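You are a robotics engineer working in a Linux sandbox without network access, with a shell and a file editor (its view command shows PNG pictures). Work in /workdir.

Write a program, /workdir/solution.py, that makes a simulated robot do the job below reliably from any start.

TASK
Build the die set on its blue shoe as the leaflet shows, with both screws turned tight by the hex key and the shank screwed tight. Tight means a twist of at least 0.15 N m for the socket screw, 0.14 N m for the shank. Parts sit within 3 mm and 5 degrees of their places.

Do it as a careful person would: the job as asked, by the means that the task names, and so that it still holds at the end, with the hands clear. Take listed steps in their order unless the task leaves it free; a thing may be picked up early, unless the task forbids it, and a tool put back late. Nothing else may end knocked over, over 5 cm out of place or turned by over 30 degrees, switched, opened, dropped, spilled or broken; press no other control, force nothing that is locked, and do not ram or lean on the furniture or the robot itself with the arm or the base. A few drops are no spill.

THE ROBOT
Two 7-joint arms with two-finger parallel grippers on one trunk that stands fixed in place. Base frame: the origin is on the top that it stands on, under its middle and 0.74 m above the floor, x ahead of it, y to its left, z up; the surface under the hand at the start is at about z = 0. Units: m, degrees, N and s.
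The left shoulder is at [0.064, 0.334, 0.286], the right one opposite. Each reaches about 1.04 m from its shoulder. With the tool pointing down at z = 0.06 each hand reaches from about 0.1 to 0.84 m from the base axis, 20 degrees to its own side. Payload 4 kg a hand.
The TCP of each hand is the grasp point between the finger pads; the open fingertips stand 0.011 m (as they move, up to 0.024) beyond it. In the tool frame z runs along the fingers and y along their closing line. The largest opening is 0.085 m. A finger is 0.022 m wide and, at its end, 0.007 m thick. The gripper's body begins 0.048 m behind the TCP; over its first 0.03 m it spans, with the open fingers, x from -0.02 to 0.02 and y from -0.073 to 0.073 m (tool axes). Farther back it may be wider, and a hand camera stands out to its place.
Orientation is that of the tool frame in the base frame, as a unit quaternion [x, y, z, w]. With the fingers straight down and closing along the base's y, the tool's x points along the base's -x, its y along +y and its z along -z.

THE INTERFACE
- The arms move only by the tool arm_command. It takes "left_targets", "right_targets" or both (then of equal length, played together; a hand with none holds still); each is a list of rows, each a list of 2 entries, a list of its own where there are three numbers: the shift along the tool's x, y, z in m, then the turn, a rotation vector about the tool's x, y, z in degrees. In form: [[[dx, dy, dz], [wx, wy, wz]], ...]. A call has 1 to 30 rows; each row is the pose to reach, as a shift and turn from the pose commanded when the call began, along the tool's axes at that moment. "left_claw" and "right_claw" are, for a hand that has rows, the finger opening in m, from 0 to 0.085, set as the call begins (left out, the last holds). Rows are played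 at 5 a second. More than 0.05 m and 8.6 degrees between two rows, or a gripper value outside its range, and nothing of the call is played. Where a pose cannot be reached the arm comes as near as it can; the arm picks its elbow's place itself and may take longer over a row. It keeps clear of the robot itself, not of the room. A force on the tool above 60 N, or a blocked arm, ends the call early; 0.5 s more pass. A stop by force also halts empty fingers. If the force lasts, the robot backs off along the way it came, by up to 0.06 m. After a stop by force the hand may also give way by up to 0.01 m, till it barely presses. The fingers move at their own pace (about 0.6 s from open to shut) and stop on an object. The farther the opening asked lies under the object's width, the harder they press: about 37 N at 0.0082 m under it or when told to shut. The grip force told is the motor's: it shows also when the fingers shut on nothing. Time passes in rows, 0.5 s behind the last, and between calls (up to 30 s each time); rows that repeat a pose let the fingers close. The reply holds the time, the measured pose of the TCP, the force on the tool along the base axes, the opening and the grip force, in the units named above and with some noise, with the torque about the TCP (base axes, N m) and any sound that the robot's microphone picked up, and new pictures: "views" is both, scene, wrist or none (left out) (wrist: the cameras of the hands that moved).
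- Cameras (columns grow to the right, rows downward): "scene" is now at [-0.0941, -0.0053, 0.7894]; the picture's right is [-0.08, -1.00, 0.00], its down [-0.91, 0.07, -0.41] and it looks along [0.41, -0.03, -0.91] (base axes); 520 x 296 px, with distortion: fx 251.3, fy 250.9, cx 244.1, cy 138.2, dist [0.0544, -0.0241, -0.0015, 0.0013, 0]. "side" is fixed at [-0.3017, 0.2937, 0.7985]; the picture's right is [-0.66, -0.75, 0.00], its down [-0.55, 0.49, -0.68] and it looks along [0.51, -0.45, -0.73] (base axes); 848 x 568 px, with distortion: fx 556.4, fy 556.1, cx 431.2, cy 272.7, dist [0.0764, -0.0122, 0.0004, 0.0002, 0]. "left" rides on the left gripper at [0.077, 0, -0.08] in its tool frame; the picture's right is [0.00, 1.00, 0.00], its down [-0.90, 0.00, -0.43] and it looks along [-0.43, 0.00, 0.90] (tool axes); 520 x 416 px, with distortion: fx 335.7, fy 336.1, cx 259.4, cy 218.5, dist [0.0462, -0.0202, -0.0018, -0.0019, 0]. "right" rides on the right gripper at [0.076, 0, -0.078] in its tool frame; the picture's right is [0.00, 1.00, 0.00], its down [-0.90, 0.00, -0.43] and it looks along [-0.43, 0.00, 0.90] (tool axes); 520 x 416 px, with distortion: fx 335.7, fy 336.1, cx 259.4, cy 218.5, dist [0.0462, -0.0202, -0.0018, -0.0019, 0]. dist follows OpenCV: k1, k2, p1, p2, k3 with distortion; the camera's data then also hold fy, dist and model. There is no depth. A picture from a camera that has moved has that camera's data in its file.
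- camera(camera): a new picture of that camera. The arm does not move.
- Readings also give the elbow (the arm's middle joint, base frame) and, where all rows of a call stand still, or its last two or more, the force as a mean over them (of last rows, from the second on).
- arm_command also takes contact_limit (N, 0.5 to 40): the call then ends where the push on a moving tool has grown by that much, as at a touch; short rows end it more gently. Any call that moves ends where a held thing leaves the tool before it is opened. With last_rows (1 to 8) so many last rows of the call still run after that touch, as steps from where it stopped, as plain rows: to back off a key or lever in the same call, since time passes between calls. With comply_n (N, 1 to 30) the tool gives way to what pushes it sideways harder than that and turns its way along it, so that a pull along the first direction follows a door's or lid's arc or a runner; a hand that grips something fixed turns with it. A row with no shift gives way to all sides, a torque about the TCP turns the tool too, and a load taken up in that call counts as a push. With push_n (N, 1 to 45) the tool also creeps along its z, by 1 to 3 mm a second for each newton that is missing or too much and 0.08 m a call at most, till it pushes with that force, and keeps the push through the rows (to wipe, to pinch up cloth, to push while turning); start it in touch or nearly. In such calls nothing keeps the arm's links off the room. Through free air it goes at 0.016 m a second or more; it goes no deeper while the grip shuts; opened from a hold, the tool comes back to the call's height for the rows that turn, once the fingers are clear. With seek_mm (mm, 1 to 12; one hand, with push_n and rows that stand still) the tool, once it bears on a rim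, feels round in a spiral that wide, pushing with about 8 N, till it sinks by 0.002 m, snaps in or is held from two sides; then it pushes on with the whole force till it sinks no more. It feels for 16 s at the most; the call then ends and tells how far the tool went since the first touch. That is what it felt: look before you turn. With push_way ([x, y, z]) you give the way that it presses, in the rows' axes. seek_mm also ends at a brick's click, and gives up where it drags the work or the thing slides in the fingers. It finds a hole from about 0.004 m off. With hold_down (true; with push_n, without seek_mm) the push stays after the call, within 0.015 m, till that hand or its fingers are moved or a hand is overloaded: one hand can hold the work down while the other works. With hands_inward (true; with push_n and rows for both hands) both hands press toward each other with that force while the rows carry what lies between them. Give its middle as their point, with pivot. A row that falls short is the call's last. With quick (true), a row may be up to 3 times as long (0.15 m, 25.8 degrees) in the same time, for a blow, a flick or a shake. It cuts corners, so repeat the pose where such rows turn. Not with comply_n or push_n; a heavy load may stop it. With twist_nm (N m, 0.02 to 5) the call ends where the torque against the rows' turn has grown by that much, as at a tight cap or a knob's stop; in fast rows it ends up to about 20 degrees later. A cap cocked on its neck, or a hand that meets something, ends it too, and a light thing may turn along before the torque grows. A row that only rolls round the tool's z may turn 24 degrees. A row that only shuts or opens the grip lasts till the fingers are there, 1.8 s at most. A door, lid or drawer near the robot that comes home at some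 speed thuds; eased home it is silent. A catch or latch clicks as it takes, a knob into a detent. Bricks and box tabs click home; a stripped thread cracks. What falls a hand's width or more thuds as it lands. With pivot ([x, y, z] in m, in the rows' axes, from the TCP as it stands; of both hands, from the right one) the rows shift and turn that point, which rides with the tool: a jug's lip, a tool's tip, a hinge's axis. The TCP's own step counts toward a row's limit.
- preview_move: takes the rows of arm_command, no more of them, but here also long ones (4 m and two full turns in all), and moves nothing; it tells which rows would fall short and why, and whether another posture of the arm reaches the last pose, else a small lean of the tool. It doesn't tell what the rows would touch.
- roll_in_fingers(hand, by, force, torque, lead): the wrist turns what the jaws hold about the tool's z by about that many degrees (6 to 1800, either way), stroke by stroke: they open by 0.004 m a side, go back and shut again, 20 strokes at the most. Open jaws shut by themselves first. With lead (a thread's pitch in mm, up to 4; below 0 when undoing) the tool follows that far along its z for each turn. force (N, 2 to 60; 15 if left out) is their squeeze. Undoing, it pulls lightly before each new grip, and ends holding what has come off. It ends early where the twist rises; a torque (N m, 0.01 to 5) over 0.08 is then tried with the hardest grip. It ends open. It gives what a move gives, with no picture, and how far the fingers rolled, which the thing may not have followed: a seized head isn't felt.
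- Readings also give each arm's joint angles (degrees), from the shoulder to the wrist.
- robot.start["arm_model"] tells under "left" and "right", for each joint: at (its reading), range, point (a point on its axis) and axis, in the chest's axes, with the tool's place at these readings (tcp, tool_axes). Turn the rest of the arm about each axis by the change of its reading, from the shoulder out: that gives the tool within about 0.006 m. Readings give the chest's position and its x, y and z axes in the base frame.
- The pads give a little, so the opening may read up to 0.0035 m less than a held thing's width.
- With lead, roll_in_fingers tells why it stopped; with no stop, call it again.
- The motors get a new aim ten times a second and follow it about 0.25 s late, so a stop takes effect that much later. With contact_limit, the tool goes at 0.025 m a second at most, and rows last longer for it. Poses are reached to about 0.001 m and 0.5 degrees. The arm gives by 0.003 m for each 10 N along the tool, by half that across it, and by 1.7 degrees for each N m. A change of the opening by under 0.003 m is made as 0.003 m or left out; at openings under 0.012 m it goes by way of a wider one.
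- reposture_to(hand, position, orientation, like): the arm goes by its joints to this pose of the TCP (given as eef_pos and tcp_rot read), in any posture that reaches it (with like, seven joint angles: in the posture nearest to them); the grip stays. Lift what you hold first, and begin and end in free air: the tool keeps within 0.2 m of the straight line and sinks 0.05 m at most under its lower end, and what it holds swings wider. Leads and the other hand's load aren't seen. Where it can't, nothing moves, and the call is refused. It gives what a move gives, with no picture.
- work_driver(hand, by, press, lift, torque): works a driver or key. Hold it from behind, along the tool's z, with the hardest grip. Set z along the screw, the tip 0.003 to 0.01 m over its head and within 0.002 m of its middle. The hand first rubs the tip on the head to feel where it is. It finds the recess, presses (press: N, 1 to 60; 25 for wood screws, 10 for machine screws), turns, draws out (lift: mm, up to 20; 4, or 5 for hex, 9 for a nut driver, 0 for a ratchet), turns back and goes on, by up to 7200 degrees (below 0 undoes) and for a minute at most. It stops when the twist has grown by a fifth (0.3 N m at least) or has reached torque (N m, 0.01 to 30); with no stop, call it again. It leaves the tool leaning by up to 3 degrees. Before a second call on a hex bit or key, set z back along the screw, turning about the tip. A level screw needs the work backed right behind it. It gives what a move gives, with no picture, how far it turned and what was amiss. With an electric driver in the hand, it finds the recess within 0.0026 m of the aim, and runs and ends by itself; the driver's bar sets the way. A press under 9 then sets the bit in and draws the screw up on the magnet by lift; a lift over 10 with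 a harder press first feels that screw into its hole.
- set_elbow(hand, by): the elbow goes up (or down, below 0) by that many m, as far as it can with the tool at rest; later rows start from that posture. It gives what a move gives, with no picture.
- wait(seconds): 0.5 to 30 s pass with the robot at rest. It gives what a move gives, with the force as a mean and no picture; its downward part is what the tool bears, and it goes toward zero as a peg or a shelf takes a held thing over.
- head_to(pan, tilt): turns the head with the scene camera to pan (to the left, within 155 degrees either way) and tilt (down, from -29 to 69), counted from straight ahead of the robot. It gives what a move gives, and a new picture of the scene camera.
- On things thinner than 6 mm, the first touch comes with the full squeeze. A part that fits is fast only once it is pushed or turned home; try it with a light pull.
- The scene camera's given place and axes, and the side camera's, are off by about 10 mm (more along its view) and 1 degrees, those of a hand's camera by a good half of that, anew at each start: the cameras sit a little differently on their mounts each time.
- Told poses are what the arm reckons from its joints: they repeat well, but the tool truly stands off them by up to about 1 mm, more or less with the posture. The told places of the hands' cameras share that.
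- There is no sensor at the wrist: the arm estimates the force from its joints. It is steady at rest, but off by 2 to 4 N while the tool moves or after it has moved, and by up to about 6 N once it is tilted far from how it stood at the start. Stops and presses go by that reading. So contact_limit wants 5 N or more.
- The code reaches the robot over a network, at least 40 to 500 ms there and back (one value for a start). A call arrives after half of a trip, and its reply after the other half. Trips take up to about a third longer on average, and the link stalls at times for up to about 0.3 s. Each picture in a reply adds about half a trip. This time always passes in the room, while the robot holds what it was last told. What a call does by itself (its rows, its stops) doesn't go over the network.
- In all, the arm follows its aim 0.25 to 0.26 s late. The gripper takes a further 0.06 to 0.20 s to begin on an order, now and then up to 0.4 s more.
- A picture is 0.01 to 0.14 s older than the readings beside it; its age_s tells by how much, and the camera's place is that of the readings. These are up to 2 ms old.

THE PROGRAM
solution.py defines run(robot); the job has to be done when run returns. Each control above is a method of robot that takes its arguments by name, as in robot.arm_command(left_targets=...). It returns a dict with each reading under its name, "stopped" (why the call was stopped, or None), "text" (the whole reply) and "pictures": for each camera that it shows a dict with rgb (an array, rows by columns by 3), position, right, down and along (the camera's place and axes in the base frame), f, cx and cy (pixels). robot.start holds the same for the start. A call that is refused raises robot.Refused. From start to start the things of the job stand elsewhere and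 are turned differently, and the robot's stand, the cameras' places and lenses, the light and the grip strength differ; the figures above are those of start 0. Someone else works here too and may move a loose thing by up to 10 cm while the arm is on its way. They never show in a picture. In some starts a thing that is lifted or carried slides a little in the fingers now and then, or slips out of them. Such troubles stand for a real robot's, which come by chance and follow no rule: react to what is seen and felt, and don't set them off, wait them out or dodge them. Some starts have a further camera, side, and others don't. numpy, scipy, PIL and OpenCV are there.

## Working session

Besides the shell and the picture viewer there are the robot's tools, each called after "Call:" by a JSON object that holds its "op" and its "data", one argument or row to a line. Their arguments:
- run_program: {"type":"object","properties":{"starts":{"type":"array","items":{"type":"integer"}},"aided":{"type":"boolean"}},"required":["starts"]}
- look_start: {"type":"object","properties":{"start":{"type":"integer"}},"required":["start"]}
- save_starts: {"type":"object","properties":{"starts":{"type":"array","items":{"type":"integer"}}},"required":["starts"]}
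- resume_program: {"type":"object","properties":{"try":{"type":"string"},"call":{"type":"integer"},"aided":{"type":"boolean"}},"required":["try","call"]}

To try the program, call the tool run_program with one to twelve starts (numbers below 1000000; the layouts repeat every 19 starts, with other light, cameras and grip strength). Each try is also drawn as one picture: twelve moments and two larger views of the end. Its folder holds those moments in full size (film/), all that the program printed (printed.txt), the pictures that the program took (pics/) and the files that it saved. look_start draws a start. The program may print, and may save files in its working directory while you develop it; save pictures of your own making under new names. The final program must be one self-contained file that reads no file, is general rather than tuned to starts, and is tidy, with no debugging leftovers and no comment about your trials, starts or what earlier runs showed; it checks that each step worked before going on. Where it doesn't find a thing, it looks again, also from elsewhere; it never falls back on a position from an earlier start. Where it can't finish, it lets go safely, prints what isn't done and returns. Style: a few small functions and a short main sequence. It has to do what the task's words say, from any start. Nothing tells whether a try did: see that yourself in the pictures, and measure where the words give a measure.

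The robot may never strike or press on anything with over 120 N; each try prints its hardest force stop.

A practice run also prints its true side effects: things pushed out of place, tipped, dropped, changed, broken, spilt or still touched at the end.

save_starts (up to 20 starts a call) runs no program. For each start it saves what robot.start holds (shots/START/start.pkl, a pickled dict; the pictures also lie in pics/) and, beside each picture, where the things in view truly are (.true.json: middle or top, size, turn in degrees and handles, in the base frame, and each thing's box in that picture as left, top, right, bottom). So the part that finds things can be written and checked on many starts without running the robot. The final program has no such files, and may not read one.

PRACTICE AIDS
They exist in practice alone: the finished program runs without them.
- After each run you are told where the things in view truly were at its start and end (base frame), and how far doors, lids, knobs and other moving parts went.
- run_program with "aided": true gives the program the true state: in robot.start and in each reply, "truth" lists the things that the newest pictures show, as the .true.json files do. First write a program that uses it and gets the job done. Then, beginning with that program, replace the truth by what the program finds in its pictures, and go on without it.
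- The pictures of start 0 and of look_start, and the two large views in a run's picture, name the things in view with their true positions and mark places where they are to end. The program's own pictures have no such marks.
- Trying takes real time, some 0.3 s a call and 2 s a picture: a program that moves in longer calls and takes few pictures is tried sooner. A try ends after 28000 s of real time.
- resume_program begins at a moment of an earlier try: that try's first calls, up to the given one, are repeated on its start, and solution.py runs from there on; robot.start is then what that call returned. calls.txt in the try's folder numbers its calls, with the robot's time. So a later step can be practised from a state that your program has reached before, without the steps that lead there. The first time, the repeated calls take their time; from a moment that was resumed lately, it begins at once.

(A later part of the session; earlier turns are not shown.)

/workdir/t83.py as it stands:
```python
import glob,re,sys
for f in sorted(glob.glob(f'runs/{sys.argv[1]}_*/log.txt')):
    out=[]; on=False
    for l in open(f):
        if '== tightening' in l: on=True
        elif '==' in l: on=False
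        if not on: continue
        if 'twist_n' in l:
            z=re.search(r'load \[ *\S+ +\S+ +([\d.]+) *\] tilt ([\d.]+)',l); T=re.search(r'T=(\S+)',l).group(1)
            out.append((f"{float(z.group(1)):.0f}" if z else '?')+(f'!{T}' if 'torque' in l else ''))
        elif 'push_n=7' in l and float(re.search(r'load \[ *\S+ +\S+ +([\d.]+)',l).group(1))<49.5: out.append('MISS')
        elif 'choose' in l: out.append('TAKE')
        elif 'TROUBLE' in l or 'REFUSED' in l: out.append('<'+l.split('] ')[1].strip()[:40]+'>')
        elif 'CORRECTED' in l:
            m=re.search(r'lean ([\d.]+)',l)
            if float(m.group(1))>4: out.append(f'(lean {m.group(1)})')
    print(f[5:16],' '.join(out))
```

Call:
{"op": "run_program", "data": {
  "starts": [96,134,78,79,80,81,71,72,75,74,82,83],
  "aided": true
}}

```text
start 96: the program ran to its end; ended at 1777 s after 1071 calls; force stops 0; side effects: none; picture: runs/028_start96/film.png
truly, at the start (base frame, m): thin pillar middle [0.096, -0.038, 0.056], turned -135.0 degrees; thick pillar middle [0.068, -0.066, 0.056], turned -135.0 degrees; die block middle [0.422, 0.13, 0.008], turned 126.0 degrees; die bush middle [0.365, 0.068, 0.008], turned -43.0 degrees; stripper plate middle [0.287, 0.373, 0.006], turned -54.0 degrees; die spring middle [0.485, 0.229, 0.025], turned -168.0 degrees; die spring middle [0.161, 0.257, 0.025], turned 140.0 degrees; top plate middle [0.359, 0.215, 0.01], turned -136.0 degrees; punch middle [0.326, 0.031, 0.028], turned -5.0 degrees; socket screw middle [0.083, -0.118, 0.005], turned 155.0 degrees; socket screw middle [-0.033, -0.125, 0.005], turned 131.0 degrees; shank middle [0.21, -0.169, 0.016], turned -1.0 degrees; leaflet middle [0.411, -0.228,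 0.133], turned -139.0 degrees; die shoe middle [0.23, 0.053, 0.021], turned -135.0 degrees; hex key middle [0.098, -0.199, 0.063], turned -135.0 degrees; tool oil spray can middle [0.805, 0.111, 0.1], turned -138.0 degrees
truly, at the end (base frame, m): thin pillar middle [0.096, -0.038, 0.056], turned -135.0 degrees; thick pillar middle [0.068, -0.066, 0.056], turned -135.0 degrees; die block middle [0.23, 0.053, 0.028], turned 45.0 degrees; die bush middle [0.23, 0.053, 0.028], turned -62.0 degrees; stripper plate middle [0.23, 0.053, 0.042], turned 45.0 degrees; die spring middle [0.485, 0.229, 0.025], turned -168.0 degrees; die spring middle [0.161, 0.257, 0.025], turned 140.0 degrees; top plate middle [0.359, 0.215, 0.01], turned -136.0 degrees; punch middle [0.326, 0.031, 0.028], turned -5.0 degrees; socket screw middle [0.225, 0.028, 0.04], turned 33.0 degrees; socket screw middle [-0.076, -0.073, 0.005], turned 144.0 degrees; shank middle [0.211, -0.18, 0.016], turned -63.0 degrees; leaflet middle [0.416, -0.207, 0.133], turned -141.0 degrees; hex key middle [0.098, -0.199, 0.063], turned -135.0 degrees; carton middle [0.23, -0.464, 0.025], turned -134.0 degrees; die shoe middle [0.23, 0.053, 0.021], turned -135.0 degrees
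Stopped because the screw cannot be reached. Not done: second screw, tightening the screws, thin pillar, thick pillar, first spring, second spring, top plate, punch, shank, screwing the shank tight.

start 134: the program ran to its end; ended at 1463 s after 722 calls; force stops 0; side effects: none; picture: runs/028_start134/film.png
truly, at the start (base frame, m): thin pillar middle [0.096, -0.038, 0.056], turned -135.0 degrees; thick pillar middle [0.068, -0.066, 0.056], turned -135.0 degrees; die block middle [0.422, 0.13, 0.008], turned 126.0 degrees; die bush middle [0.365, 0.068, 0.008], turned -43.0 degrees; stripper plate middle [0.287, 0.373, 0.006], turned -54.0 degrees; die spring middle [0.485, 0.229, 0.025], turned -168.0 degrees; die spring middle [0.161, 0.257, 0.025], turned 140.0 degrees; top plate middle [0.359, 0.215, 0.01], turned -136.0 degrees; punch middle [0.326, 0.031, 0.028], turned -5.0 degrees; socket screw middle [0.083, -0.118, 0.005], turned 155.0 degrees; socket screw middle [-0.033, -0.125, 0.005], turned 131.0 degrees; shank middle [0.21, -0.169, 0.016], turned -1.0 degrees; leaflet middle [0.411, -0.228, 0.133], turned -139.0 degrees; die shoe middle [0.23, 0.053, 0.021], turned -135.0 degrees; tool oil spray can middle [0.805, 0.111, 0.1], turned -138.0 degrees; hex key middle [0.098, -0.199, 0.063], turned -135.0 degrees
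truly, at the end (base frame, m): thin pillar middle [0.27, 0.092, 0.053], turned -117.0 degrees; thick pillar middle [0.19, 0.014, 0.053], turned -99.0 degrees; die block middle [0.23, 0.053, 0.028], turned 45.0 degrees; die bush middle [0.23, 0.053, 0.028], turned -64.0 degrees; stripper plate middle [0.23, 0.053, 0.042], turned 45.0 degrees; die spring middle [0.189, 0.014, 0.045], turned 94.0 degrees; die spring middle [0.27, 0.093, 0.045], turned 178.0 degrees; top plate middle [0.23, 0.053, 0.08], turned -136.0 degrees; punch middle [0.23, 0.053, 0.072], turned -20.0 degrees; socket screw middle [0.225, 0.028, 0.033], turned 35.0 degrees; socket screw middle [0.235, 0.078, 0.033], turned -25.0 degrees; shank middle [0.23, 0.053, 0.109], turned 121.0 degrees; die shoe middle [0.23, 0.053, 0.021], turned -135.0 degrees; leaflet middle [0.411, -0.228, 0.133], turned -139.0 degrees; hex key middle [0.098, -0.199, 0.063], turned -115.0 degrees; carton middle [0.23, -0.464, 0.025], turned -134.0 degrees
The arms could not be withdrawn.

start 78: the program ran to its end; ended at 1347 s after 766 calls; force stops 0; side effects: none; picture: runs/028_start78/film.png
truly, at the start (base frame, m): thin pillar middle [0.295, -0.159, 0.056], turned -90.0 degrees; thick pillar middle [0.295, -0.199, 0.056], turned -90.0 degrees; die block middle [0.453, 0.023, 0.008], turned -36.0 degrees; die bush middle [0.2, -0.097, 0.008], turned 77.0 degrees; stripper plate middle [0.121, -0.027, 0.006], turned -52.0 degrees; die spring middle [0.289, 0.14, 0.025], turned -159.0 degrees; die spring middle [0.45, 0.113, 0.025], turned 84.0 degrees; top plate middle [0.24, 0.284, 0.01], turned -83.0 degrees; punch middle [0.212, -0.054, 0.028], turned 124.0 degrees; socket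 screw middle [0.195, -0.228, 0.005], turned 174.0 degrees; socket screw middle [0.222, -0.174, 0.005], turned -8.0 degrees; shank middle [0.443, -0.092, 0.016], turned -24.0 degrees; hex key middle [0.41, -0.271, 0.063], turned -90.0 degrees; leaflet middle [0.654, -0.024, 0.133], turned -92.0 degrees; carton middle [0.691, -0.365, 0.025], turned -89.0 degrees; die shoe middle [0.325, 0.0, 0.021], turned -90.0 degrees
truly, at the end (base frame, m): thin pillar middle [0.326, 0.056, 0.053], turned -72.0 degrees; thick pillar middle [0.325, -0.056, 0.053], turned -72.0 degrees; die block middle [0.325, 0.0, 0.028], turned -90.0 degrees; die bush middle [0.326, -0.001, 0.028], turned 75.0 degrees; stripper plate middle [0.325, 0.0, 0.042], turned 90.0 degrees; die spring middle [0.324, -0.056, 0.045], turned -159.0 degrees; die spring middle [0.325, 0.057, 0.045], turned 101.0 degrees; top plate middle [0.326, 0.0, 0.08], turned -92.0 degrees; punch middle [0.325, 0.0, 0.072], turned 124.0 degrees; socket screw middle [0.311, 0.021, 0.034], turned -53.0 degrees; socket screw middle [0.339, -0.021, 0.033], turned 8.0 degrees; shank middle [0.326, 0.0, 0.109], turned 91.0 degrees

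start 79: the program ran to its end; ended at 1623 s after 877 calls; force stops 0; side effects: none; picture: runs/028_start79/film.png
truly, at the start (base frame, m): thin pillar middle [0.295, -0.209, 0.056], turned -90.0 degrees; thick pillar middle [0.295, -0.249, 0.056], turned -90.0 degrees; die block middle [0.163, -0.105, 0.008], turned -176.0 degrees; die bush middle [0.165, 0.058, 0.008], turned -171.0 degrees; stripper plate middle [0.296, 0.291, 0.006], turned -139.0 degrees; die spring middle [0.311, 0.094, 0.025], turned -112.0 degrees; die spring middle [0.471, -0.108, 0.025], turned 28.0 degrees; top plate middle [0.429, 0.061, 0.01], turned -87.0 degrees; punch middle [0.352, -0.206, 0.028], turned -129.0 degrees; socket screw middle [0.166, -0.213, 0.005], turned 117.0 degrees; socket screw middle [0.198, -0.286, 0.005], turned -123.0 degrees; shank middle [0.488, -0.194, 0.016], turned -107.0 degrees; hex key middle [0.41, -0.321, 0.063], turned -90.0 degrees; leaflet middle [0.647, 0.005, 0.133], turned -86.0 degrees; carton middle [0.691, -0.415, 0.025], turned -89.0 degrees; paste tin middle [0.691, -0.522, 0.023], turned -93.0 degrees
truly, at the end (base frame, m): thin pillar middle [0.334, 0.006, 0.053], turned -81.0 degrees; thick pillar middle [0.317, -0.105, 0.053], turned -61.0 degrees; die block middle [0.326, -0.049, 0.028], turned -100.0 degrees; die bush middle [0.326, -0.05, 0.028], turned 178.0 degrees; stripper plate middle [0.326, -0.049, 0.042], turned -100.0 degrees; die spring middle [0.336, 0.006, 0.045], turned -123.0 degrees; die spring middle [0.317, -0.105, 0.045], turned 59.0 degrees; top plate middle [0.326, -0.05, 0.08], turned -98.0 degrees; punch middle [0.326, -0.05, 0.072], turned -123.0 degrees; socket screw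 middle [0.315, -0.026, 0.033], turned -75.0 degrees; socket screw middle [0.336, -0.072, 0.033], turned 114.0 degrees; shank middle [0.326, -0.05, 0.109], turned -122.0 degrees

start 80: the program ran to its end; ended at 1510 s after 843 calls; force stops 0; side effects: none; picture: runs/028_start80/film.png
truly, at the start (base frame, m): thin pillar middle [0.295, -0.159, 0.056], turned -90.0 degrees; thick pillar middle [0.295, -0.199, 0.056], turned -90.0 degrees; die block middle [0.235, 0.316, 0.008], turned -128.0 degrees; die bush middle [0.206, -0.013, 0.008], turned -71.0 degrees; stripper plate middle [0.351, 0.245, 0.006], turned -168.0 degrees; die spring middle [0.057, 0.076, 0.025], turned -131.0 degrees; die spring middle [0.266, 0.234, 0.025], turned -163.0 degrees; top plate middle [0.457, 0.262, 0.01], turned -100.0 degrees; punch middle [0.25, -0.147, 0.007], turned -68.0 degrees; socket screw middle [0.351, -0.248, 0.005], turned 6.0 degrees; socket screw middle [0.263, -0.245, 0.005], turned -16.0 degrees; shank middle [0.429, -0.061, 0.016], turned 173.0 degrees; hex key middle [0.41, -0.271, 0.063], turned -90.0 degrees; leaflet middle [0.633, 0.027, 0.133], turned -89.0 degrees; die shoe middle [0.325, 0.0, 0.021], turned -90.0 degrees; carton middle [0.691, -0.365, 0.025], turned -89.0 degrees
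truly, at the end (base frame, m): thin pillar middle [0.328, 0.055, 0.053], turned -74.0 degrees; thick pillar middle [0.321, -0.057, 0.053], turned -74.0 degrees; die block middle [0.324, -0.001, 0.028], turned -93.0 degrees; die bush middle [0.324, -0.001, 0.028], turned 26.0 degrees; stripper plate middle [0.324, -0.001, 0.042], turned 87.0 degrees; die spring middle [0.321, -0.057, 0.045], turned -171.0 degrees; die spring middle [0.327, 0.056, 0.045], turned 173.0 degrees; top plate middle [0.325, 0.0, 0.08], turned -93.0 degrees; punch middle [0.325, -0.001, 0.072], turned 11.0 degrees; socket screw middle [0.337, -0.022, 0.033], turned -109.0 degrees; socket screw middle [0.312, 0.021, 0.033], turned -2.0 degrees; shank middle [0.325, 0.0, 0.109], turned 169.0 degrees

start 81: the program ran to its end; ended at 1816 s after 1071 calls; force stops 0; side effects: none; picture: runs/028_start81/film.png
truly, at the start (base frame, m): thin pillar middle [0.295, -0.159, 0.056], turned -90.0 degrees; thick pillar middle [0.295, -0.199, 0.056], turned -90.0 degrees; die block middle [0.306, 0.382, 0.008], turned 59.0 degrees; die bush middle [0.261, 0.191, 0.008], turned 71.0 degrees; stripper plate middle [0.099, 0.019, 0.006], turned -164.0 degrees; die spring middle [0.282, 0.309, 0.025], turned 98.0 degrees; die spring middle [0.287, 0.132, 0.025], turned -15.0 degrees; top plate middle [0.514, 0.306, 0.01], turned 129.0 degrees; punch middle [0.356, -0.178, 0.028], turned 43.0 degrees; socket screw middle [0.432, -0.366, 0.005], turned 54.0 degrees; socket screw middle [0.335, -0.232, 0.005], turned -57.0 degrees; shank middle [0.422, -0.021, 0.016], turned -19.0 degrees; hex key middle [0.41, -0.271, 0.063], turned -90.0 degrees; leaflet middle [0.654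, -0.034, 0.133], turned -87.0 degrees; die shoe middle [0.325, 0.0, 0.021], turned -90.0 degrees; carton middle [0.691, -0.365, 0.025], turned -89.0 degrees
truly, at the end (base frame, m): thin pillar middle [0.33, 0.054, 0.053], turned -76.0 degrees; thick pillar middle [0.321, -0.057, 0.053], turned -75.0 degrees; die block middle [0.325, -0.002, 0.028], turned 85.0 degrees; die bush middle [0.325, -0.001, 0.028], turned 45.0 degrees; stripper plate middle [0.325, -0.002, 0.042], turned -95.0 degrees; die spring middle [0.33, 0.054, 0.045], turned 75.0 degrees; die spring middle [0.32, -0.057, 0.045], turned -16.0 degrees; top plate middle [0.325, -0.001, 0.08], turned -94.0 degrees; punch middle [0.326, -0.001, 0.072], turned 60.0 degrees; socket screw middle [0.337, -0.024, 0.033], turned 157.0 degrees; socket screw middle [0.313, 0.02, 0.033], turned -51.0 degrees; shank middle [0.325, -0.001, 0.109], turned 127.0 degrees

start 71: the program ran to its end; ended at 1807 s after 954 calls; force stops 0; side effects: none; picture: runs/028_start71/film.png
truly, at the start (base frame, m): thin pillar middle [0.245, -0.209, 0.056], turned -90.0 degrees; thick pillar middle [0.245, -0.249, 0.056], turned -90.0 degrees; die block middle [0.143, -0.147, 0.008], turned 53.0 degrees; die bush middle [0.18, -0.079, 0.008], turned -118.0 degrees; stripper plate middle [0.39, 0.22, 0.006], turned -19.0 degrees; die spring middle [0.317, 0.064, 0.025], turned 165.0 degrees; die spring middle [0.387, 0.044, 0.025], turned -42.0 degrees; top plate middle [0.203, 0.094, 0.01], turned 176.0 degrees; punch middle [0.369, -0.052, 0.028], turned -79.0 degrees; socket screw middle [0.167, -0.408, 0.005], turned 172.0 degrees; socket screw middle [0.305, -0.214, 0.005], turned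 11.0 degrees; shank middle [0.393, -0.152, 0.016], turned -165.0 degrees; leaflet middle [0.595, -0.063, 0.133], turned -91.0 degrees; paste tin middle [0.641, -0.522, 0.023], turned -93.0 degrees; hex key middle [0.36, -0.321, 0.063], turned -90.0 degrees; carton middle [0.641, -0.415, 0.025], turned -89.0 degrees
truly, at the end (base frame, m): thin pillar middle [0.275, 0.006, 0.053], turned -71.0 degrees; thick pillar middle [0.275, -0.106, 0.053], turned -71.0 degrees; die block middle [0.275, -0.05, 0.028], turned 90.0 degrees; die bush middle [0.275, -0.05, 0.028], turned -120.0 degrees; stripper plate middle [0.275, -0.05, 0.042], turned -90.0 degrees; die spring middle [0.275, -0.106, 0.045], turned 164.0 degrees; die spring middle [0.275, 0.006, 0.045], turned -65.0 degrees; top plate middle [0.275, -0.05, 0.08], turned -89.0 degrees; punch middle [0.275, -0.05, 0.072], turned -84.0 degrees; socket screw middle [0.289, -0.071, 0.033], turned 30.0 degrees; socket screw middle [0.261, -0.029, 0.033], turned -5.0 degrees; shank middle [0.275, -0.05, 0.109], turned 57.0 degrees

start 72: the program ran to its end; ended at 1714 s after 802 calls; force stops 0; side effects: none; picture: runs/028_start72/film.png
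truly, at the start (base frame, m): thin pillar middle [0.295, -0.259, 0.056], turned -90.0 degrees; thick pillar middle [0.295, -0.299, 0.056], turned -90.0 degrees; die block middle [0.195, 0.013, 0.008], turned 139.0 degrees; die bush middle [0.278, 0.246, 0.008], turned 167.0 degrees; stripper plate middle [0.122, 0.202, 0.006], turned -106.0 degrees; die spring middle [0.377, 0.019, 0.025], turned 163.0 degrees; die spring middle [0.301, 0.153, 0.025], turned -171.0 degrees; top plate middle [0.406, 0.24, 0.01], turned 95.0 degrees; punch middle [0.406, -0.207, 0.028], turned -58.0 degrees; socket screw middle [0.176, -0.242, 0.005], turned 103.0 degrees; socket screw middle [0.16, -0.324, 0.005], turned -92.0 degrees; shank middle [0.432, -0.102, 0.016], turned -134.0 degrees; hex key middle [0.41, -0.371, 0.063], turned -90.0 degrees; leaflet middle [0.653, -0.02, 0.133], turned -87.0 degrees; die shoe middle [0.325, -0.1, 0.021], turned -90.0 degrees; tool oil spray can middle [0.691, 0.348, 0.1], turned -93.0 degrees
truly, at the end (base frame, m): thin pillar middle [0.326, -0.044, 0.053], turned -91.0 degrees; thick pillar middle [0.324, -0.156, 0.053], turned -71.0 degrees; die block middle [0.325, -0.1, 0.028], turned 90.0 degrees; die bush middle [0.325, -0.1, 0.028], turned 127.0 degrees; stripper plate middle [0.325, -0.1, 0.042], turned -90.0 degrees; die spring middle [0.324, -0.156, 0.045], turned 149.0 degrees; die spring middle [0.325, -0.044, 0.045], turned -171.0 degrees; top plate middle [0.325, -0.099, 0.08], turned -92.0 degrees; punch middle [0.325, -0.1, 0.072], turned -43.0 degrees; socket screw middle [0.339, -0.121, 0.033], turned -69.0 degrees; socket screw middle [0.311, -0.079, 0.033], turned 76.0 degrees; shank middle [0.325, -0.099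, 0.109], turned 6.0 degrees; hex key middle [0.41, -0.371, 0.063], turned -89.0 degrees

start 75: the program ran to its end; ended at 1637 s after 883 calls; force stops 0; side effects: none; picture: runs/028_start75/film.png
truly, at the start (base frame, m): thin pillar middle [0.245, -0.109, 0.056], turned -90.0 degrees; thick pillar middle [0.245, -0.149, 0.056], turned -90.0 degrees; die block middle [0.384, -0.069, 0.008], turned 54.0 degrees; die bush middle [0.446, 0.249, 0.008], turned -116.0 degrees; stripper plate middle [0.318, 0.199, 0.006], turned -114.0 degrees; die spring middle [0.115, 0.187, 0.025], turned -35.0 degrees; die spring middle [0.383, 0.107, 0.025], turned 54.0 degrees; top plate middle [0.329, 0.407, 0.01], turned -100.0 degrees; punch middle [0.287, -0.109, 0.028], turned 132.0 degrees; socket screw middle [0.434, -0.227, 0.005], turned -17.0 degrees; socket screw middle [0.163, -0.225, 0.005], turned 94.0 degrees; shank middle [0.406, 0.008, 0.016], turned -15.0 degrees; hex key middle [0.36, -0.221, 0.063], turned -90.0 degrees; leaflet middle [0.604, 0.033, 0.133], turned -87.0 degrees; die shoe middle [0.275, 0.05, 0.021], turned -90.0 degrees; carton middle [0.641, -0.315, 0.025], turned -89.0 degrees
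truly, at the end (base frame, m): thin pillar middle [0.277, 0.106, 0.053], turned -71.0 degrees; thick pillar middle [0.273, -0.006, 0.053], turned -72.0 degrees; die block middle [0.275, 0.049, 0.028], turned 89.0 degrees; die bush middle [0.275, 0.049, 0.028], turned 180.0 degrees; stripper plate middle [0.275, 0.049, 0.042], turned -91.0 degrees; die spring middle [0.276, 0.105, 0.045], turned -37.0 degrees; die spring middle [0.273, -0.007, 0.045], turned 15.0 degrees; top plate middle [0.275, 0.05, 0.08], turned -93.0 degrees; punch middle [0.275, 0.05, 0.072], turned 132.0 degrees; socket screw middle [0.261, 0.071, 0.033], turned -165.0 degrees; socket screw middle [0.288, 0.028, 0.033], turned -17.0 degrees; shank middle [0.275, 0.05, 0.109], turned 41.0 degrees

start 74: the program ran to its end; ended at 1240 s after 696 calls; force stops 0; side effects: none; picture: runs/028_start74/film.png
truly, at the start (base frame, m): thin pillar middle [0.245, -0.109, 0.056], turned -90.0 degrees; thick pillar middle [0.245, -0.149, 0.056], turned -90.0 degrees; die block middle [0.109, 0.088, 0.008], turned 86.0 degrees; die bush middle [0.46, 0.245, 0.008], turned 36.0 degrees; stripper plate middle [0.186, 0.181, 0.006], turned -156.0 degrees; die spring middle [0.297, -0.098, 0.025], turned 139.0 degrees; die spring middle [0.193, 0.281, 0.025], turned -174.0 degrees; top plate middle [0.323, 0.452, 0.01], turned 149.0 degrees; punch middle [0.431, 0.004, 0.028], turned 56.0 degrees; socket screw middle [0.263, -0.271, 0.005], turned 19.0 degrees; socket screw middle [0.088, -0.219, 0.005], turned -174.0 degrees; shank middle [0.441, -0.061, 0.016], turned -35.0 degrees; hex key middle [0.36, -0.221, 0.063], turned -90.0 degrees; leaflet middle [0.611,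 0.026, 0.133], turned -94.0 degrees; die shoe middle [0.275, 0.05, 0.021], turned -90.0 degrees; tool oil spray can middle [0.641, 0.498, 0.1], turned -93.0 degrees
truly, at the end (base frame, m): thin pillar middle [0.276, 0.106, 0.053], turned -71.0 degrees; thick pillar middle [0.274, -0.006, 0.053], turned -72.0 degrees; die block middle [0.275, 0.05, 0.028], turned 89.0 degrees; die bush middle [0.275, 0.05, 0.028], turned -25.0 degrees; stripper plate middle [0.275, 0.05, 0.042], turned -92.0 degrees; die spring middle [0.273, -0.005, 0.045], turned 158.0 degrees; die spring middle [0.276, 0.108, 0.045], turned 162.0 degrees; top plate middle [0.275, 0.051, 0.08], turned -91.0 degrees; punch middle [0.275, 0.05, 0.072], turned 58.0 degrees; socket screw middle [0.261, 0.071, 0.033], turned -100.0 degrees; socket screw middle [0.288, 0.029, 0.033], turned 13.0 degrees; shank middle [0.275, 0.051, 0.109], turned -11.0 degrees

start 82: the program ran to its end; ended at 1423 s after 795 calls; force stops 0; side effects: none; picture: runs/028_start82/film.png
truly, at the start (base frame, m): thin pillar middle [0.295, -0.159, 0.056], turned -90.0 degrees; thick pillar middle [0.295, -0.199, 0.056], turned -90.0 degrees; die block middle [0.264, 0.298, 0.008], turned 22.0 degrees; die bush middle [0.206, 0.185, 0.008], turned 5.0 degrees; stripper plate middle [0.349, 0.202, 0.006], turned 39.0 degrees; die spring middle [0.206, 0.115, 0.025], turned -36.0 degrees; die spring middle [0.483, 0.182, 0.025], turned 147.0 degrees; top plate middle [0.438, 0.068, 0.01], turned 98.0 degrees; punch middle [0.329, -0.17, 0.028], turned 141.0 degrees; socket screw middle [0.228, -0.169, 0.005], turned 88.0 degrees; socket screw middle [0.148, -0.262, 0.005], turned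 122.0 degrees; shank middle [0.455, -0.176, 0.018], turned 174.0 degrees; hex key middle [0.41, -0.271, 0.063], turned -90.0 degrees; die shoe middle [0.325, 0.0, 0.021], turned -90.0 degrees; leaflet middle [0.631, -0.016, 0.133], turned -86.0 degrees; tool oil spray can middle [0.691, 0.448, 0.1], turned -93.0 degrees
truly, at the end (base frame, m): thin pillar middle [0.33, 0.055, 0.053], turned -77.0 degrees; thick pillar middle [0.319, -0.056, 0.053], turned -77.0 degrees; die block middle [0.324, -0.001, 0.028], turned 84.0 degrees; die bush middle [0.325, 0.0, 0.028], turned -22.0 degrees; stripper plate middle [0.324, -0.001, 0.042], turned 84.0 degrees; die spring middle [0.331, 0.055, 0.045], turned -61.0 degrees; die spring middle [0.318, -0.057, 0.045], turned 101.0 degrees; top plate middle [0.325, -0.001, 0.08], turned -96.0 degrees; punch middle [0.325, -0.001, 0.072], turned 149.0 degrees; socket screw middle [0.313, 0.022, 0.033], turned 13.0 degrees; socket screw middle [0.336, -0.023, 0.033], turned -62.0 degrees; shank middle [0.325, -0.001, 0.109], turned 20.0 degrees

start 83: the program ran to its end; ended at 1543 s after 708 calls; force stops 0; side effects: none; picture: runs/028_start83/film.png
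truly, at the start (base frame, m): thin pillar middle [0.295, -0.259, 0.056], turned -90.0 degrees; thick pillar middle [0.295, -0.299, 0.056], turned -90.0 degrees; die block middle [0.362, 0.285, 0.008], turned 71.0 degrees; die bush middle [0.21, -0.088, 0.008], turned 81.0 degrees; stripper plate middle [0.474, 0.176, 0.006], turned 129.0 degrees; die spring middle [0.5, -0.023, 0.025], turned -76.0 degrees; die spring middle [0.187, 0.162, 0.025], turned -41.0 degrees; top plate middle [0.343, 0.111, 0.01], turned -66.0 degrees; punch middle [0.416, -0.051, 0.028], turned 94.0 degrees; socket screw middle [0.351, -0.394, 0.005], turned -101.0 degrees; socket screw middle [0.182, -0.304, 0.005], turned 83.0 degrees; shank middle [0.426, -0.165, 0.016], turned 134.0 degrees; hex key middle [0.41, -0.371, 0.063], turned -90.0 degrees; leaflet middle [0.645, -0.121, 0.133], turned -93.0 degrees; die shoe middle [0.325, -0.1, 0.021], turned -90.0 degrees; tool oil spray can middle [0.691, 0.348, 0.1], turned -93.0 degrees
truly, at the end (base frame, m): thin pillar middle [0.328, -0.044, 0.053], turned -93.0 degrees; thick pillar middle [0.322, -0.156, 0.053], turned -73.0 degrees; die block middle [0.325, -0.1, 0.028], turned 88.0 degrees; die bush middle [0.325, -0.1, 0.028], turned 78.0 degrees; stripper plate middle [0.324, -0.1, 0.042], turned 88.0 degrees; die spring middle [0.321, -0.156, 0.045], turned -39.0 degrees; die spring middle [0.327, -0.044, 0.045], turned -64.0 degrees; top plate middle [0.326, -0.1, 0.08], turned -94.0 degrees; punch middle [0.325, -0.1, 0.072], turned 86.0 degrees; socket screw middle [0.312, -0.079, 0.033], turned 11.0 degrees; socket screw middle [0.338, -0.122, 0.033], turned 14.0 degrees; shank middle [0.326, -0.1, 0.109], turned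 127.0 degrees; hex key middle [0.41, -0.371, 0.063], turned -90.0 degrees
```

```bash
cd /workdir; for d in runs/028_*; do echo "## $d"; grep -E "TROUBLE|REFUSED|Trace" $d/log.txt | cut -c1-170; done; python3 t83.py 028; echo; tail -12 runs/028_start134/log.txt | cut -c1-300
```

```text
## runs/028_start134
[698 1456s] TROUBLE the left arm has no clear way
[710 1459s] TROUBLE the left arm has no clear way
[722 1462s] TROUBLE the left arm has no clear way
## runs/028_start71
[137 222s] TROUBLE the bush does not go home
[278 432s] TROUBLE the screw slipped out of the fingers
## runs/028_start72
[598 1256s] TROUBLE the spring is not where it was
## runs/028_start74
## runs/028_start75
[679 1244s] TROUBLE the spring slipped out of the fingers
## runs/028_start78
## runs/028_start79
[770 1382s] TROUBLE the shank slipped out of the fingers
## runs/028_start80
[113 165s] TROUBLE the bush is not where it was
## runs/028_start81
[200 308s] TROUBLE the screw does not go in
[206 317s] TROUBLE the screw slipped out of the fingers
[325 489s] TROUBLE the screw slipped out of the fingers
[897 1472s] TROUBLE the top plate is not where it was
## runs/028_start82
[665 1152s] TROUBLE the fingers met something on their way to the shank
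## runs/028_start83
## runs/028_start96
[88 142s] TROUBLE the die block slipped out of the fingers
[160 245s] TROUBLE the die block slipped out of the fingers
[311 475s] TROUBLE the screw is not where it was
[410 656s] TROUBLE the screw slipped out of the fingers
[527 872s] TROUBLE the screw cannot be reached
[633 1048s] TROUBLE the screw cannot be reached
[745 1230s] TROUBLE the screw cannot be reached
[855 1408s] TROUBLE the screw cannot be reached
[961 1579s] TROUBLE the screw cannot be reached
[1067 1743s] TROUBLE the screw cannot be reached
[1067 1743s] TROUBLE the screw cannot be reached
028_start13 TAKE 58 58 56 56 55 54 53 52 51 52!0.14 52!0.11 58 58 57 56 55 54 53 53!0.08 52 52!0.02
028_start71 TAKE 58 57 56 56 55 54 53 52 51 52!-0.03 (lean 5.7) (lean 5.7) 52!0.00 63 58 57 56 59 (lean 6.8) (lean 6.9) 58 (lean 7.4) (lean 9.2) (lean 9.2) TAKE 57 56 57 52!0.09 52!-0.07
028_start72 TAKE 58 57 56 55 55 54 53 52 51 51!0.34 52!0.40 58 57 56 55 54 (lean 4.5) 54 53 52 52 51!0.31 51!0.18
028_start74 TAKE 58 58 57 56 56 54 53 52 52 52!-0.11 52!-0.12 62 58 57 56 55 55 (lean 4.2) 54 53 52 52!-0.14 52!-0.14
028_start75 TAKE 62 57 (lean 4.6) (lean 10.2) (lean 10.2) 56 (lean 6.3) (lean 6.5) 55 (lean 4.1) (lean 7.5) (lean 7.9) 54 54 53 52 52 51!-0.06 51!-0.06 62 57 57 44!-0.11 (lean 10.8) (lean 11.0) 56 54 54 53 52 51 52!-0.02 51!-0.20
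028_start78 TAKE 58 57 56 56 56 54 53 53 52 51!-0.06 52!-0.01 58 58 57 56 55 55 53!0.00 (lean 4.4) 57 (lean 6.0) (lean 9.5) (lean 9.5) (lean 9.5) TAKE 53!0.01
028_start79 TAKE 58 57 57 55 60 (lean 8.2) (lean 8.4) 55 54 53 52 52 56 (lean 4.2) (lean 8.2) (lean 7.9) 53!0.29 52!0.07 53!0.03 (lean 6.1) (lean 6.5) 58 58 56 56 (lean 8.8) (lean 9.0) 55 54 53 52 51 52!-0.06 51!0.02
028_start80 TAKE 58 57 56 56 54 54 53 52 51 52!-0.05 52!-0.03 62 61 57 56 55 58 54 (lean 4.2) 53 52 51 51!-0.03 52!-0.05
028_start81 TAKE 63 58 57 56 55 (lean 8.1) (lean 7.9) 54 53 53 52 52!0.13 52!0.12 (lean 4.7) (lean 4.9) 58 58 57 56 55 54 54 52 52 52!0.07 52!0.08 (lean 7.1) (lean 7.4) (lean 11.6) (lean 11.3)
028_start82 TAKE 58 57 56 56 55 54 54 52 52 51!0.18 52!0.14 58 57 57 55 55 54 (lean 4.3) 53 52 52 51!0.08 52!0.06
028_start83 TAKE 58 57 56 55 54 53 52 52 51 51!0.04 52!-0.08 58 57 56 55 (lean 4.3) 59 54 53 52 52 51!-0.03 52!0.05
028_start96 

[713 1462s] preview: left hand would fall short: row 19, 20, 21 (row 19: joint 5, 7 at its end (1 is at the shoulder); short by 0.039 m and 1.0 degrees; another posture of the arm reaches the last pose)
[714 1462s] preview: left hand would fall short: row 7, 8, 9, 10, 11, 12, 13, 14, 15, 16 (row 7: joint 5, 7 at its end (1 is at the shoulder); short by 0.046 m and 4.0 degrees; another posture of the arm reaches the last 
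[715 1462s] preview: left hand would fall short: row 19, 20, 21, 22, 23, 24, 25, 26, 27, 28 (row 19: joint 5, 7 at its end (1 is at the shoulder); short by 0.021 m and 1.0 degrees; another posture of the arm reaches the l
[716 1462s] preview: left hand would fall short: row 19, 20, 21 (row 19: joint 5, 7 at its end (1 is at the shoulder); short by 0.018 m and 1.0 degrees; another posture of the arm reaches the last pose)
[717 1462s] preview: left hand would fall short: row 26, 27, 28, 29 (row 26: joint 5, 7 at its end (1 is at the shoulder); short by 0.038 m and 1.0 degrees; another posture of the arm reaches the last pose)
[718 1462s] preview: left hand would fall short: row 24, 25, 26, 27, 28 (row 24: joint 5, 7 at its end (1 is at the shoulder); short by 0.044 m and 4.0 degrees; another posture of the arm reaches the last pose)
[719 1462s] preview: left hand would fall short: row 11, 12, 13, 14, 15, 16, 17, 18, 19, 20, 21, 22 (row 11: joint 5, 7 at its end (1 is at the shoulder); short by 0.041 m and 4.0 degrees; another posture of the arm reach
[720 1462s] preview: left hand would fall short: row 23, 24, 25, 26, 27 (row 23: joint 5, 7 at its end (1 is at the shoulder); short by 0.045 m and 4.0 degrees; another posture of the arm reaches the last pose)
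[721 1462s] preview: left hand would fall short: row 6, 7, 8, 9, 10, 11, 12, 13, 14, 15, 16 (row 6: joint 5, 7 at its end (1 is at the shoulder); short by 0.011 m and 5.0 degrees; another posture of the arm reaches the la
[722 1462s] preview: left hand would fall short: row 27, 28, 29, 30 (row 27: joint 5, 7 at its end (1 is at the shoulder); short by 0.014 m and 0.0 degrees; another posture of the arm reaches the last pose)
[722 1462s] TROUBLE the left arm has no clear way
[722 1462s] END
```

```bash
cd /workdir; sed -n '/== first screw/,$p' runs/028_start96/log.txt | cut -c1-250 | head -120
```

```text
[291 437s] == first screw
[291 437s]  choose screw 0.0s None
[292 437s]  choose screw 4.9s left w 46 bother 15.0 pitch 0 spin 58 -> pitch -0 spin 3
[296 451s]   shows take screw edge [33.9 34.9] moved [ 0.2 -0. ] 0.0 err [0.2 0.4 0.6] tilt 86
[298 455s]   arm_comm l contact=9 z=21.7 F=[0.1 0.  2.2] w=53.6  
[299 456s]   arm_comm l left_cl=0.0 z=22.2 F=[ 0.1 -0.2  2.3] w=46.0  
[304 467s]   arm_comm l contact=7 z=21.9 F=[-0.4  0.2  4.2] w=46.0 load [-193.5  112.5    3.7] tilt 86.1 
[307 470s]  choose screw 0.2s left w 13 bother 0.0 pitch -30 spin -66 -> pitch 56 spin -125
[311 475s]   shows take screw edge [15.  41.8] moved [-8.2 -0.1] 1.3 err [ 0.1 -0.4  0.6] tilt 86
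[311 475s] TROUBLE the screw is not where it was
[369 546s]   fallen screw 9s None
[369 546s]   again: flat err [0.7 0.6 0.6] tilt 86 [ 8.6 32.6] -> flat
[369 546s] stock: missing [] 15 views 17s shoe [230.   53.6]; hex key [  98.3 -198.1]; spring [484.8 229.8]; spring [161.2 257.8]; top plate [359.8 216. ]; thick pillar [ 67.8 -66.4]; thin pillar [ 96.4 -37.7]; shank [ 210.6 -168.3] L; screw [ -32.6 
[373 560s]  choose screw 0.5s left w 13 bother 0.0 pitch -20 spin -54 -> pitch 66 spin -139
[377 567s]   shows take screw edge [42.2 40.5] moved [-0.3 -0. ] 0.0 err [0.4 0.1 0.6] tilt 86
[379 571s]   arm_comm l contact=9 z=27.9 F=[-0.4  0.1  1.2] w=22.4  
[380 572s]   arm_comm l left_cl=0.0 z=27.9 F=[-0.4  1.2  1.1] w=12.8  
[385 580s]   shows line_up shoe edge [28.8 28.5] moved [-0.2  0.1] 0.1 err [ 0.2  0.7 -0. ] tilt 0 yaw 0.1
[387 584s]   arm_comm l contact=8 z=77.8 F=[-0.9  0.8  1. ] w=12.8 load [21.2 14.4 27.5] tilt 0.1 
[390 586s]   shows sits screw edge [21.6 20.5] moved [0.4 0.3] 0.0 err [0.6 0.6 0. ] tilt 0
[390 586s] == second screw
[390 586s]  choose screw 0.1s None
[396 629s]  choose screw 16.7s left w 8 bother 15.0 pitch 40 spin -97 -> pitch 40 spin -120
[403 646s]   shows take screw edge [29.3 28.1] moved [-0.6 -0. ] -0.0 err [ 0.7 -0.2  0.6] tilt 86
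[405 651s]   arm_comm l contact=9 z=25.2 F=[-0.1 -0.2  5. ] w=19.6  
[406 652s]   arm_comm l left_cl=0.0 z=25.4 F=[-1.1  3.9  5.5] w=7.6  
[410 656s]   arm_comm l  z=160.4 F=[-1.   1.4  1.6] w=0.0 load [339.1 -95.9 138.8] tilt 85.3 stopped in row 5 (left hand): the held thing left the tool; the commanded pose is now the measured one
[410 656s] TROUBLE the screw slipped out of the fingers
[411 657s]   arm_comm l left_cl=0.0 z=160.1 F=[-1.3  1.3  1.2] w=0.0  
[469 746s]   again: flat None [0. 0.] -> flat
[469 746s] stock: missing ['screw'] 14 views 22s shoe [229.9  53.5]; hex key [  98.  -198.2]; spring [484.2 229.6]; spring [161.6 257.9]; top plate [359.6 215.8]; thick pillar [ 67.7 -66.4]; thin pillar [ 96.1 -37.7]; shank [ 210.3 -168.7] L; punch [
[524 833s]   again: flat err [ 2.1 -0.3  0.6] tilt 86 [ 7.7 33.1] -> flat
[524 833s] stock: missing [] 27 views 25s shoe [229.9  53.5]; hex key [  98.3 -198.4]; spring [484.2 229.6]; spring [161.7 258. ]; top plate [359.  215.2]; thick pillar [ 67.9 -66.4]; thin pillar [ 96.1 -38. ]; shank [ 210.5 -168.7] L; punch [325.7  
[524 833s]  choose screw 0.0s None
[527 872s]  choose screw 14.6s None
[527 872s]  choose screw 70.8s None
[527 872s]  choose screw 38.8s None
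[527 872s]  choose screw 4.3s None
[527 872s]  choose screw 8.9s None
[527 872s] TROUBLE the screw cannot be reached
[575 945s]   NOT SHOWN take_stock screw edge [0. 0.] moved [ 0. -0.] 0.0 err [ 2.1 -0.3  0.6] tilt 86
[582 968s]   again: flat None [0. 0.] -> flat
[582 968s] stock: missing ['screw'] 14 views 25s shoe [230.2  53.5]; hex key [  98.3 -198.4]; spring [484.4 229.8]; spring [161.8 257.8]; top plate [359.8 216. ]; thick pillar [ 67.9 -66. ]; thin pillar [ 96.7 -37.7]; shank [ 210.5 -168.7] L; punch [
[633 1048s]   again: flat err [ 1.6 -0.5  0.6] tilt 86 [11.1 31.3] -> flat
[633 1048s] stock: missing [] 27 views 27s shoe [230.2  53.5]; hex key [  98.3 -198.4]; spring [484.4 229.8]; spring [161.8 257.8]; top plate [359.5 215.4]; thick pillar [ 67.9 -66.2]; thin pillar [ 96.5 -37.9]; shank [ 210.5 -168.7] L; punch [326.  
[633 1048s]  choose screw 0.0s None
[633 1048s]  choose screw 23.6s None
[633 1048s]  choose screw 75.8s None
[633 1048s]  choose screw 40.1s None
[633 1048s]  choose screw 4.4s None
[633 1048s]  choose screw 8.5s None
[633 1048s] TROUBLE the screw cannot be reached
[682 1122s]   NOT SHOWN take_stock screw edge [0. 0.] moved [0. 0.] -0.0 err [ 1.6 -0.5  0.6] tilt 86
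[689 1145s]   again: flat None [12.5 12.6] -> flat
[689 1145s] stock: missing ['screw'] 14 views 25s shoe [230.2  53.5]; hex key [  98.3 -198.3]; spring [484.2 229.6]; spring [161.9 257.7]; top plate [359.7 216. ]; thick pillar [ 67.9 -66.2]; thin pillar [ 96.6 -37.5]; shank [ 210.5 -168.6] L; punch 
[745 1230s]   again: flat err [0.3 0.6 0.6] tilt 86 [10.3 22.8] -> flat
[745 1230s] stock: missing [] 27 views 29s shoe [229.9  53.5]; hex key [  98.1 -198.4]; spring [484.2 229.6]; spring [161.9 257.7]; top plate [359.2 215.4]; thick pillar [ 67.7 -66.3]; thin pillar [ 96.1 -38. ]; shank [ 210.5 -168.6] L; punch [326.  
[745 1230s]  choose screw 0.0s None
[745 1230s]  choose screw 3.7s None
[745 1230s]  choose screw 48.6s None
[745 1230s]  choose screw 43.2s None
[745 1230s]  choose screw 25.7s None
[745 1230s]  choose screw 18.1s None
[745 1230s] TROUBLE the screw cannot be reached
[794 1304s]   NOT SHOWN take_stock screw edge [0. 0.] moved [-0.  0.] 0.0 err [0.3 0.6 0.6] tilt 86
[801 1327s]   again: flat None [ 0.  10.6] -> flat
[801 1327s] stock: missing ['screw'] 14 views 25s shoe [229.9  53.5]; hex key [  98.2 -198.2]; spring [484.2 229.8]; spring [161.7 257.6]; top plate [359.7 216. ]; thick pillar [ 67.7 -66.3]; thin pillar [ 96.1 -37.8]; shank [ 211.4 -179.8] L; punch 
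[855 1408s]   again: flat err [ 1.7 -0.2  0.6] tilt 86 [ 9.5 31. ] -> flat
[855 1408s] stock: missing [] 27 views 23s shoe [229.9  53.5]; hex key [  98.4 -198.4]; spring [484.2 229.8]; spring [161.8 257.7]; top plate [359.2 215.4]; thick pillar [ 67.7 -66.1]; thin pillar [ 96.4 -38. ]; shank [ 211.4 -179.9] L; punch [326.  
[855 1408s]  choose screw 0.0s None
[855 1408s]  choose screw 18.5s None
[855 1408s]  choose screw 52.2s None
[855 1408s]  choose screw 25.8s None
[855 1408s]  choose screw 3.1s None
[855 1408s]  choose screw 6.0s None
[855 1408s] TROUBLE the screw cannot be reached
[904 1482s]   NOT SHOWN take_stock screw edge [0. 0.] moved [ 0. -0.] 0.0 err [ 1.7 -0.2  0.6] tilt 86
[911 1504s]   again: flat None [ 0.  10.6] -> flat
[911 1504s] stock: missing ['screw'] 14 views 22s shoe [229.9  53.5]; hex key [  98.  -198.3]; spring [484.7 229.8]; spring [161.3 257.9]; top plate [359.7 216.2]; thick pillar [ 67.5 -66.7]; thin pillar [ 96.2 -37.9]; shank [ 211.4 -180.3] L; punch 
[961 1579s]   again: flat err [ 1.  -0.2  0.6] tilt 86 [21.2 31.7] -> flat
[961 1579s] stock: missing [] 27 views 24s shoe [229.9  53.5]; hex key [  98.2 -198.3]; spring [484.4 229.8]; spring [161.5 257.9]; top plate [359.5 215.7]; thick pillar [ 67.5 -66.3]; thin pillar [ 96.1 -38.3]; shank [ 211.  -180.2] L; punch [326.  
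[961 1579s]  choose screw 0.0s None
[961 1579s]  choose screw 19.5s None
[961 1579s]  choose screw 73.5s None
[961 1579s]  choose screw 39.2s None
[961 1579s]  choose screw 4.2s None
[961 1579s]  choose screw 8.6s None
[961 1579s] TROUBLE the screw cannot be reached
[1009 1652s]   NOT SHOWN take_stock screw edge [0. 0.] moved [0. 0.] 0.0 err [ 1.  -0.2  0.6] tilt 86
[1016 1673s]   again: flat None [0. 0.] -> flat
[1016 1673s] stock: missing ['screw'] 14 views 18s shoe [229.9  53.2]; hex key [  98.3 -198.4]; spring [484.2 229.4]; spring [161.8 257.2]; top plate [359.5 215.4]; thick pillar [ 68.3 -66.3]; thin pillar [ 96.5 -37.9]; shank [ 211.6 -180. ] L; punch
[1067 1743s]   again: flat err [ 0.7 -0.6  0.6] tilt 86 [ 9.7 32.5] -> flat
[1067 1743s] stock: missing [] 27 views 18s shoe [229.7  53. ]; hex key [  98.3 -198.5]; spring [484.2 229.4]; spring [161.8 257.6]; top plate [358.9 215.2]; thick pillar [ 67.7 -66.6]; thin pillar [ 96.3 -38.4]; shank [ 211.3 -180.3] L; punch [326. 
[1067 1743s]  choose screw 0.0s None
[1067 1743s]  choose screw 17.3s None
[1067 1743s]  choose screw 102.3s None
[1067 1743s]  choose screw 103.2s None
[1067 1743s]  choose screw 34.0s None
[1067 1743s]  choose screw 21.3s None
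[1067 1743s] TROUBLE the screw cannot be reached
[1067 1743s] TROUBLE the screw cannot be reached
[1071 1777s] END
```

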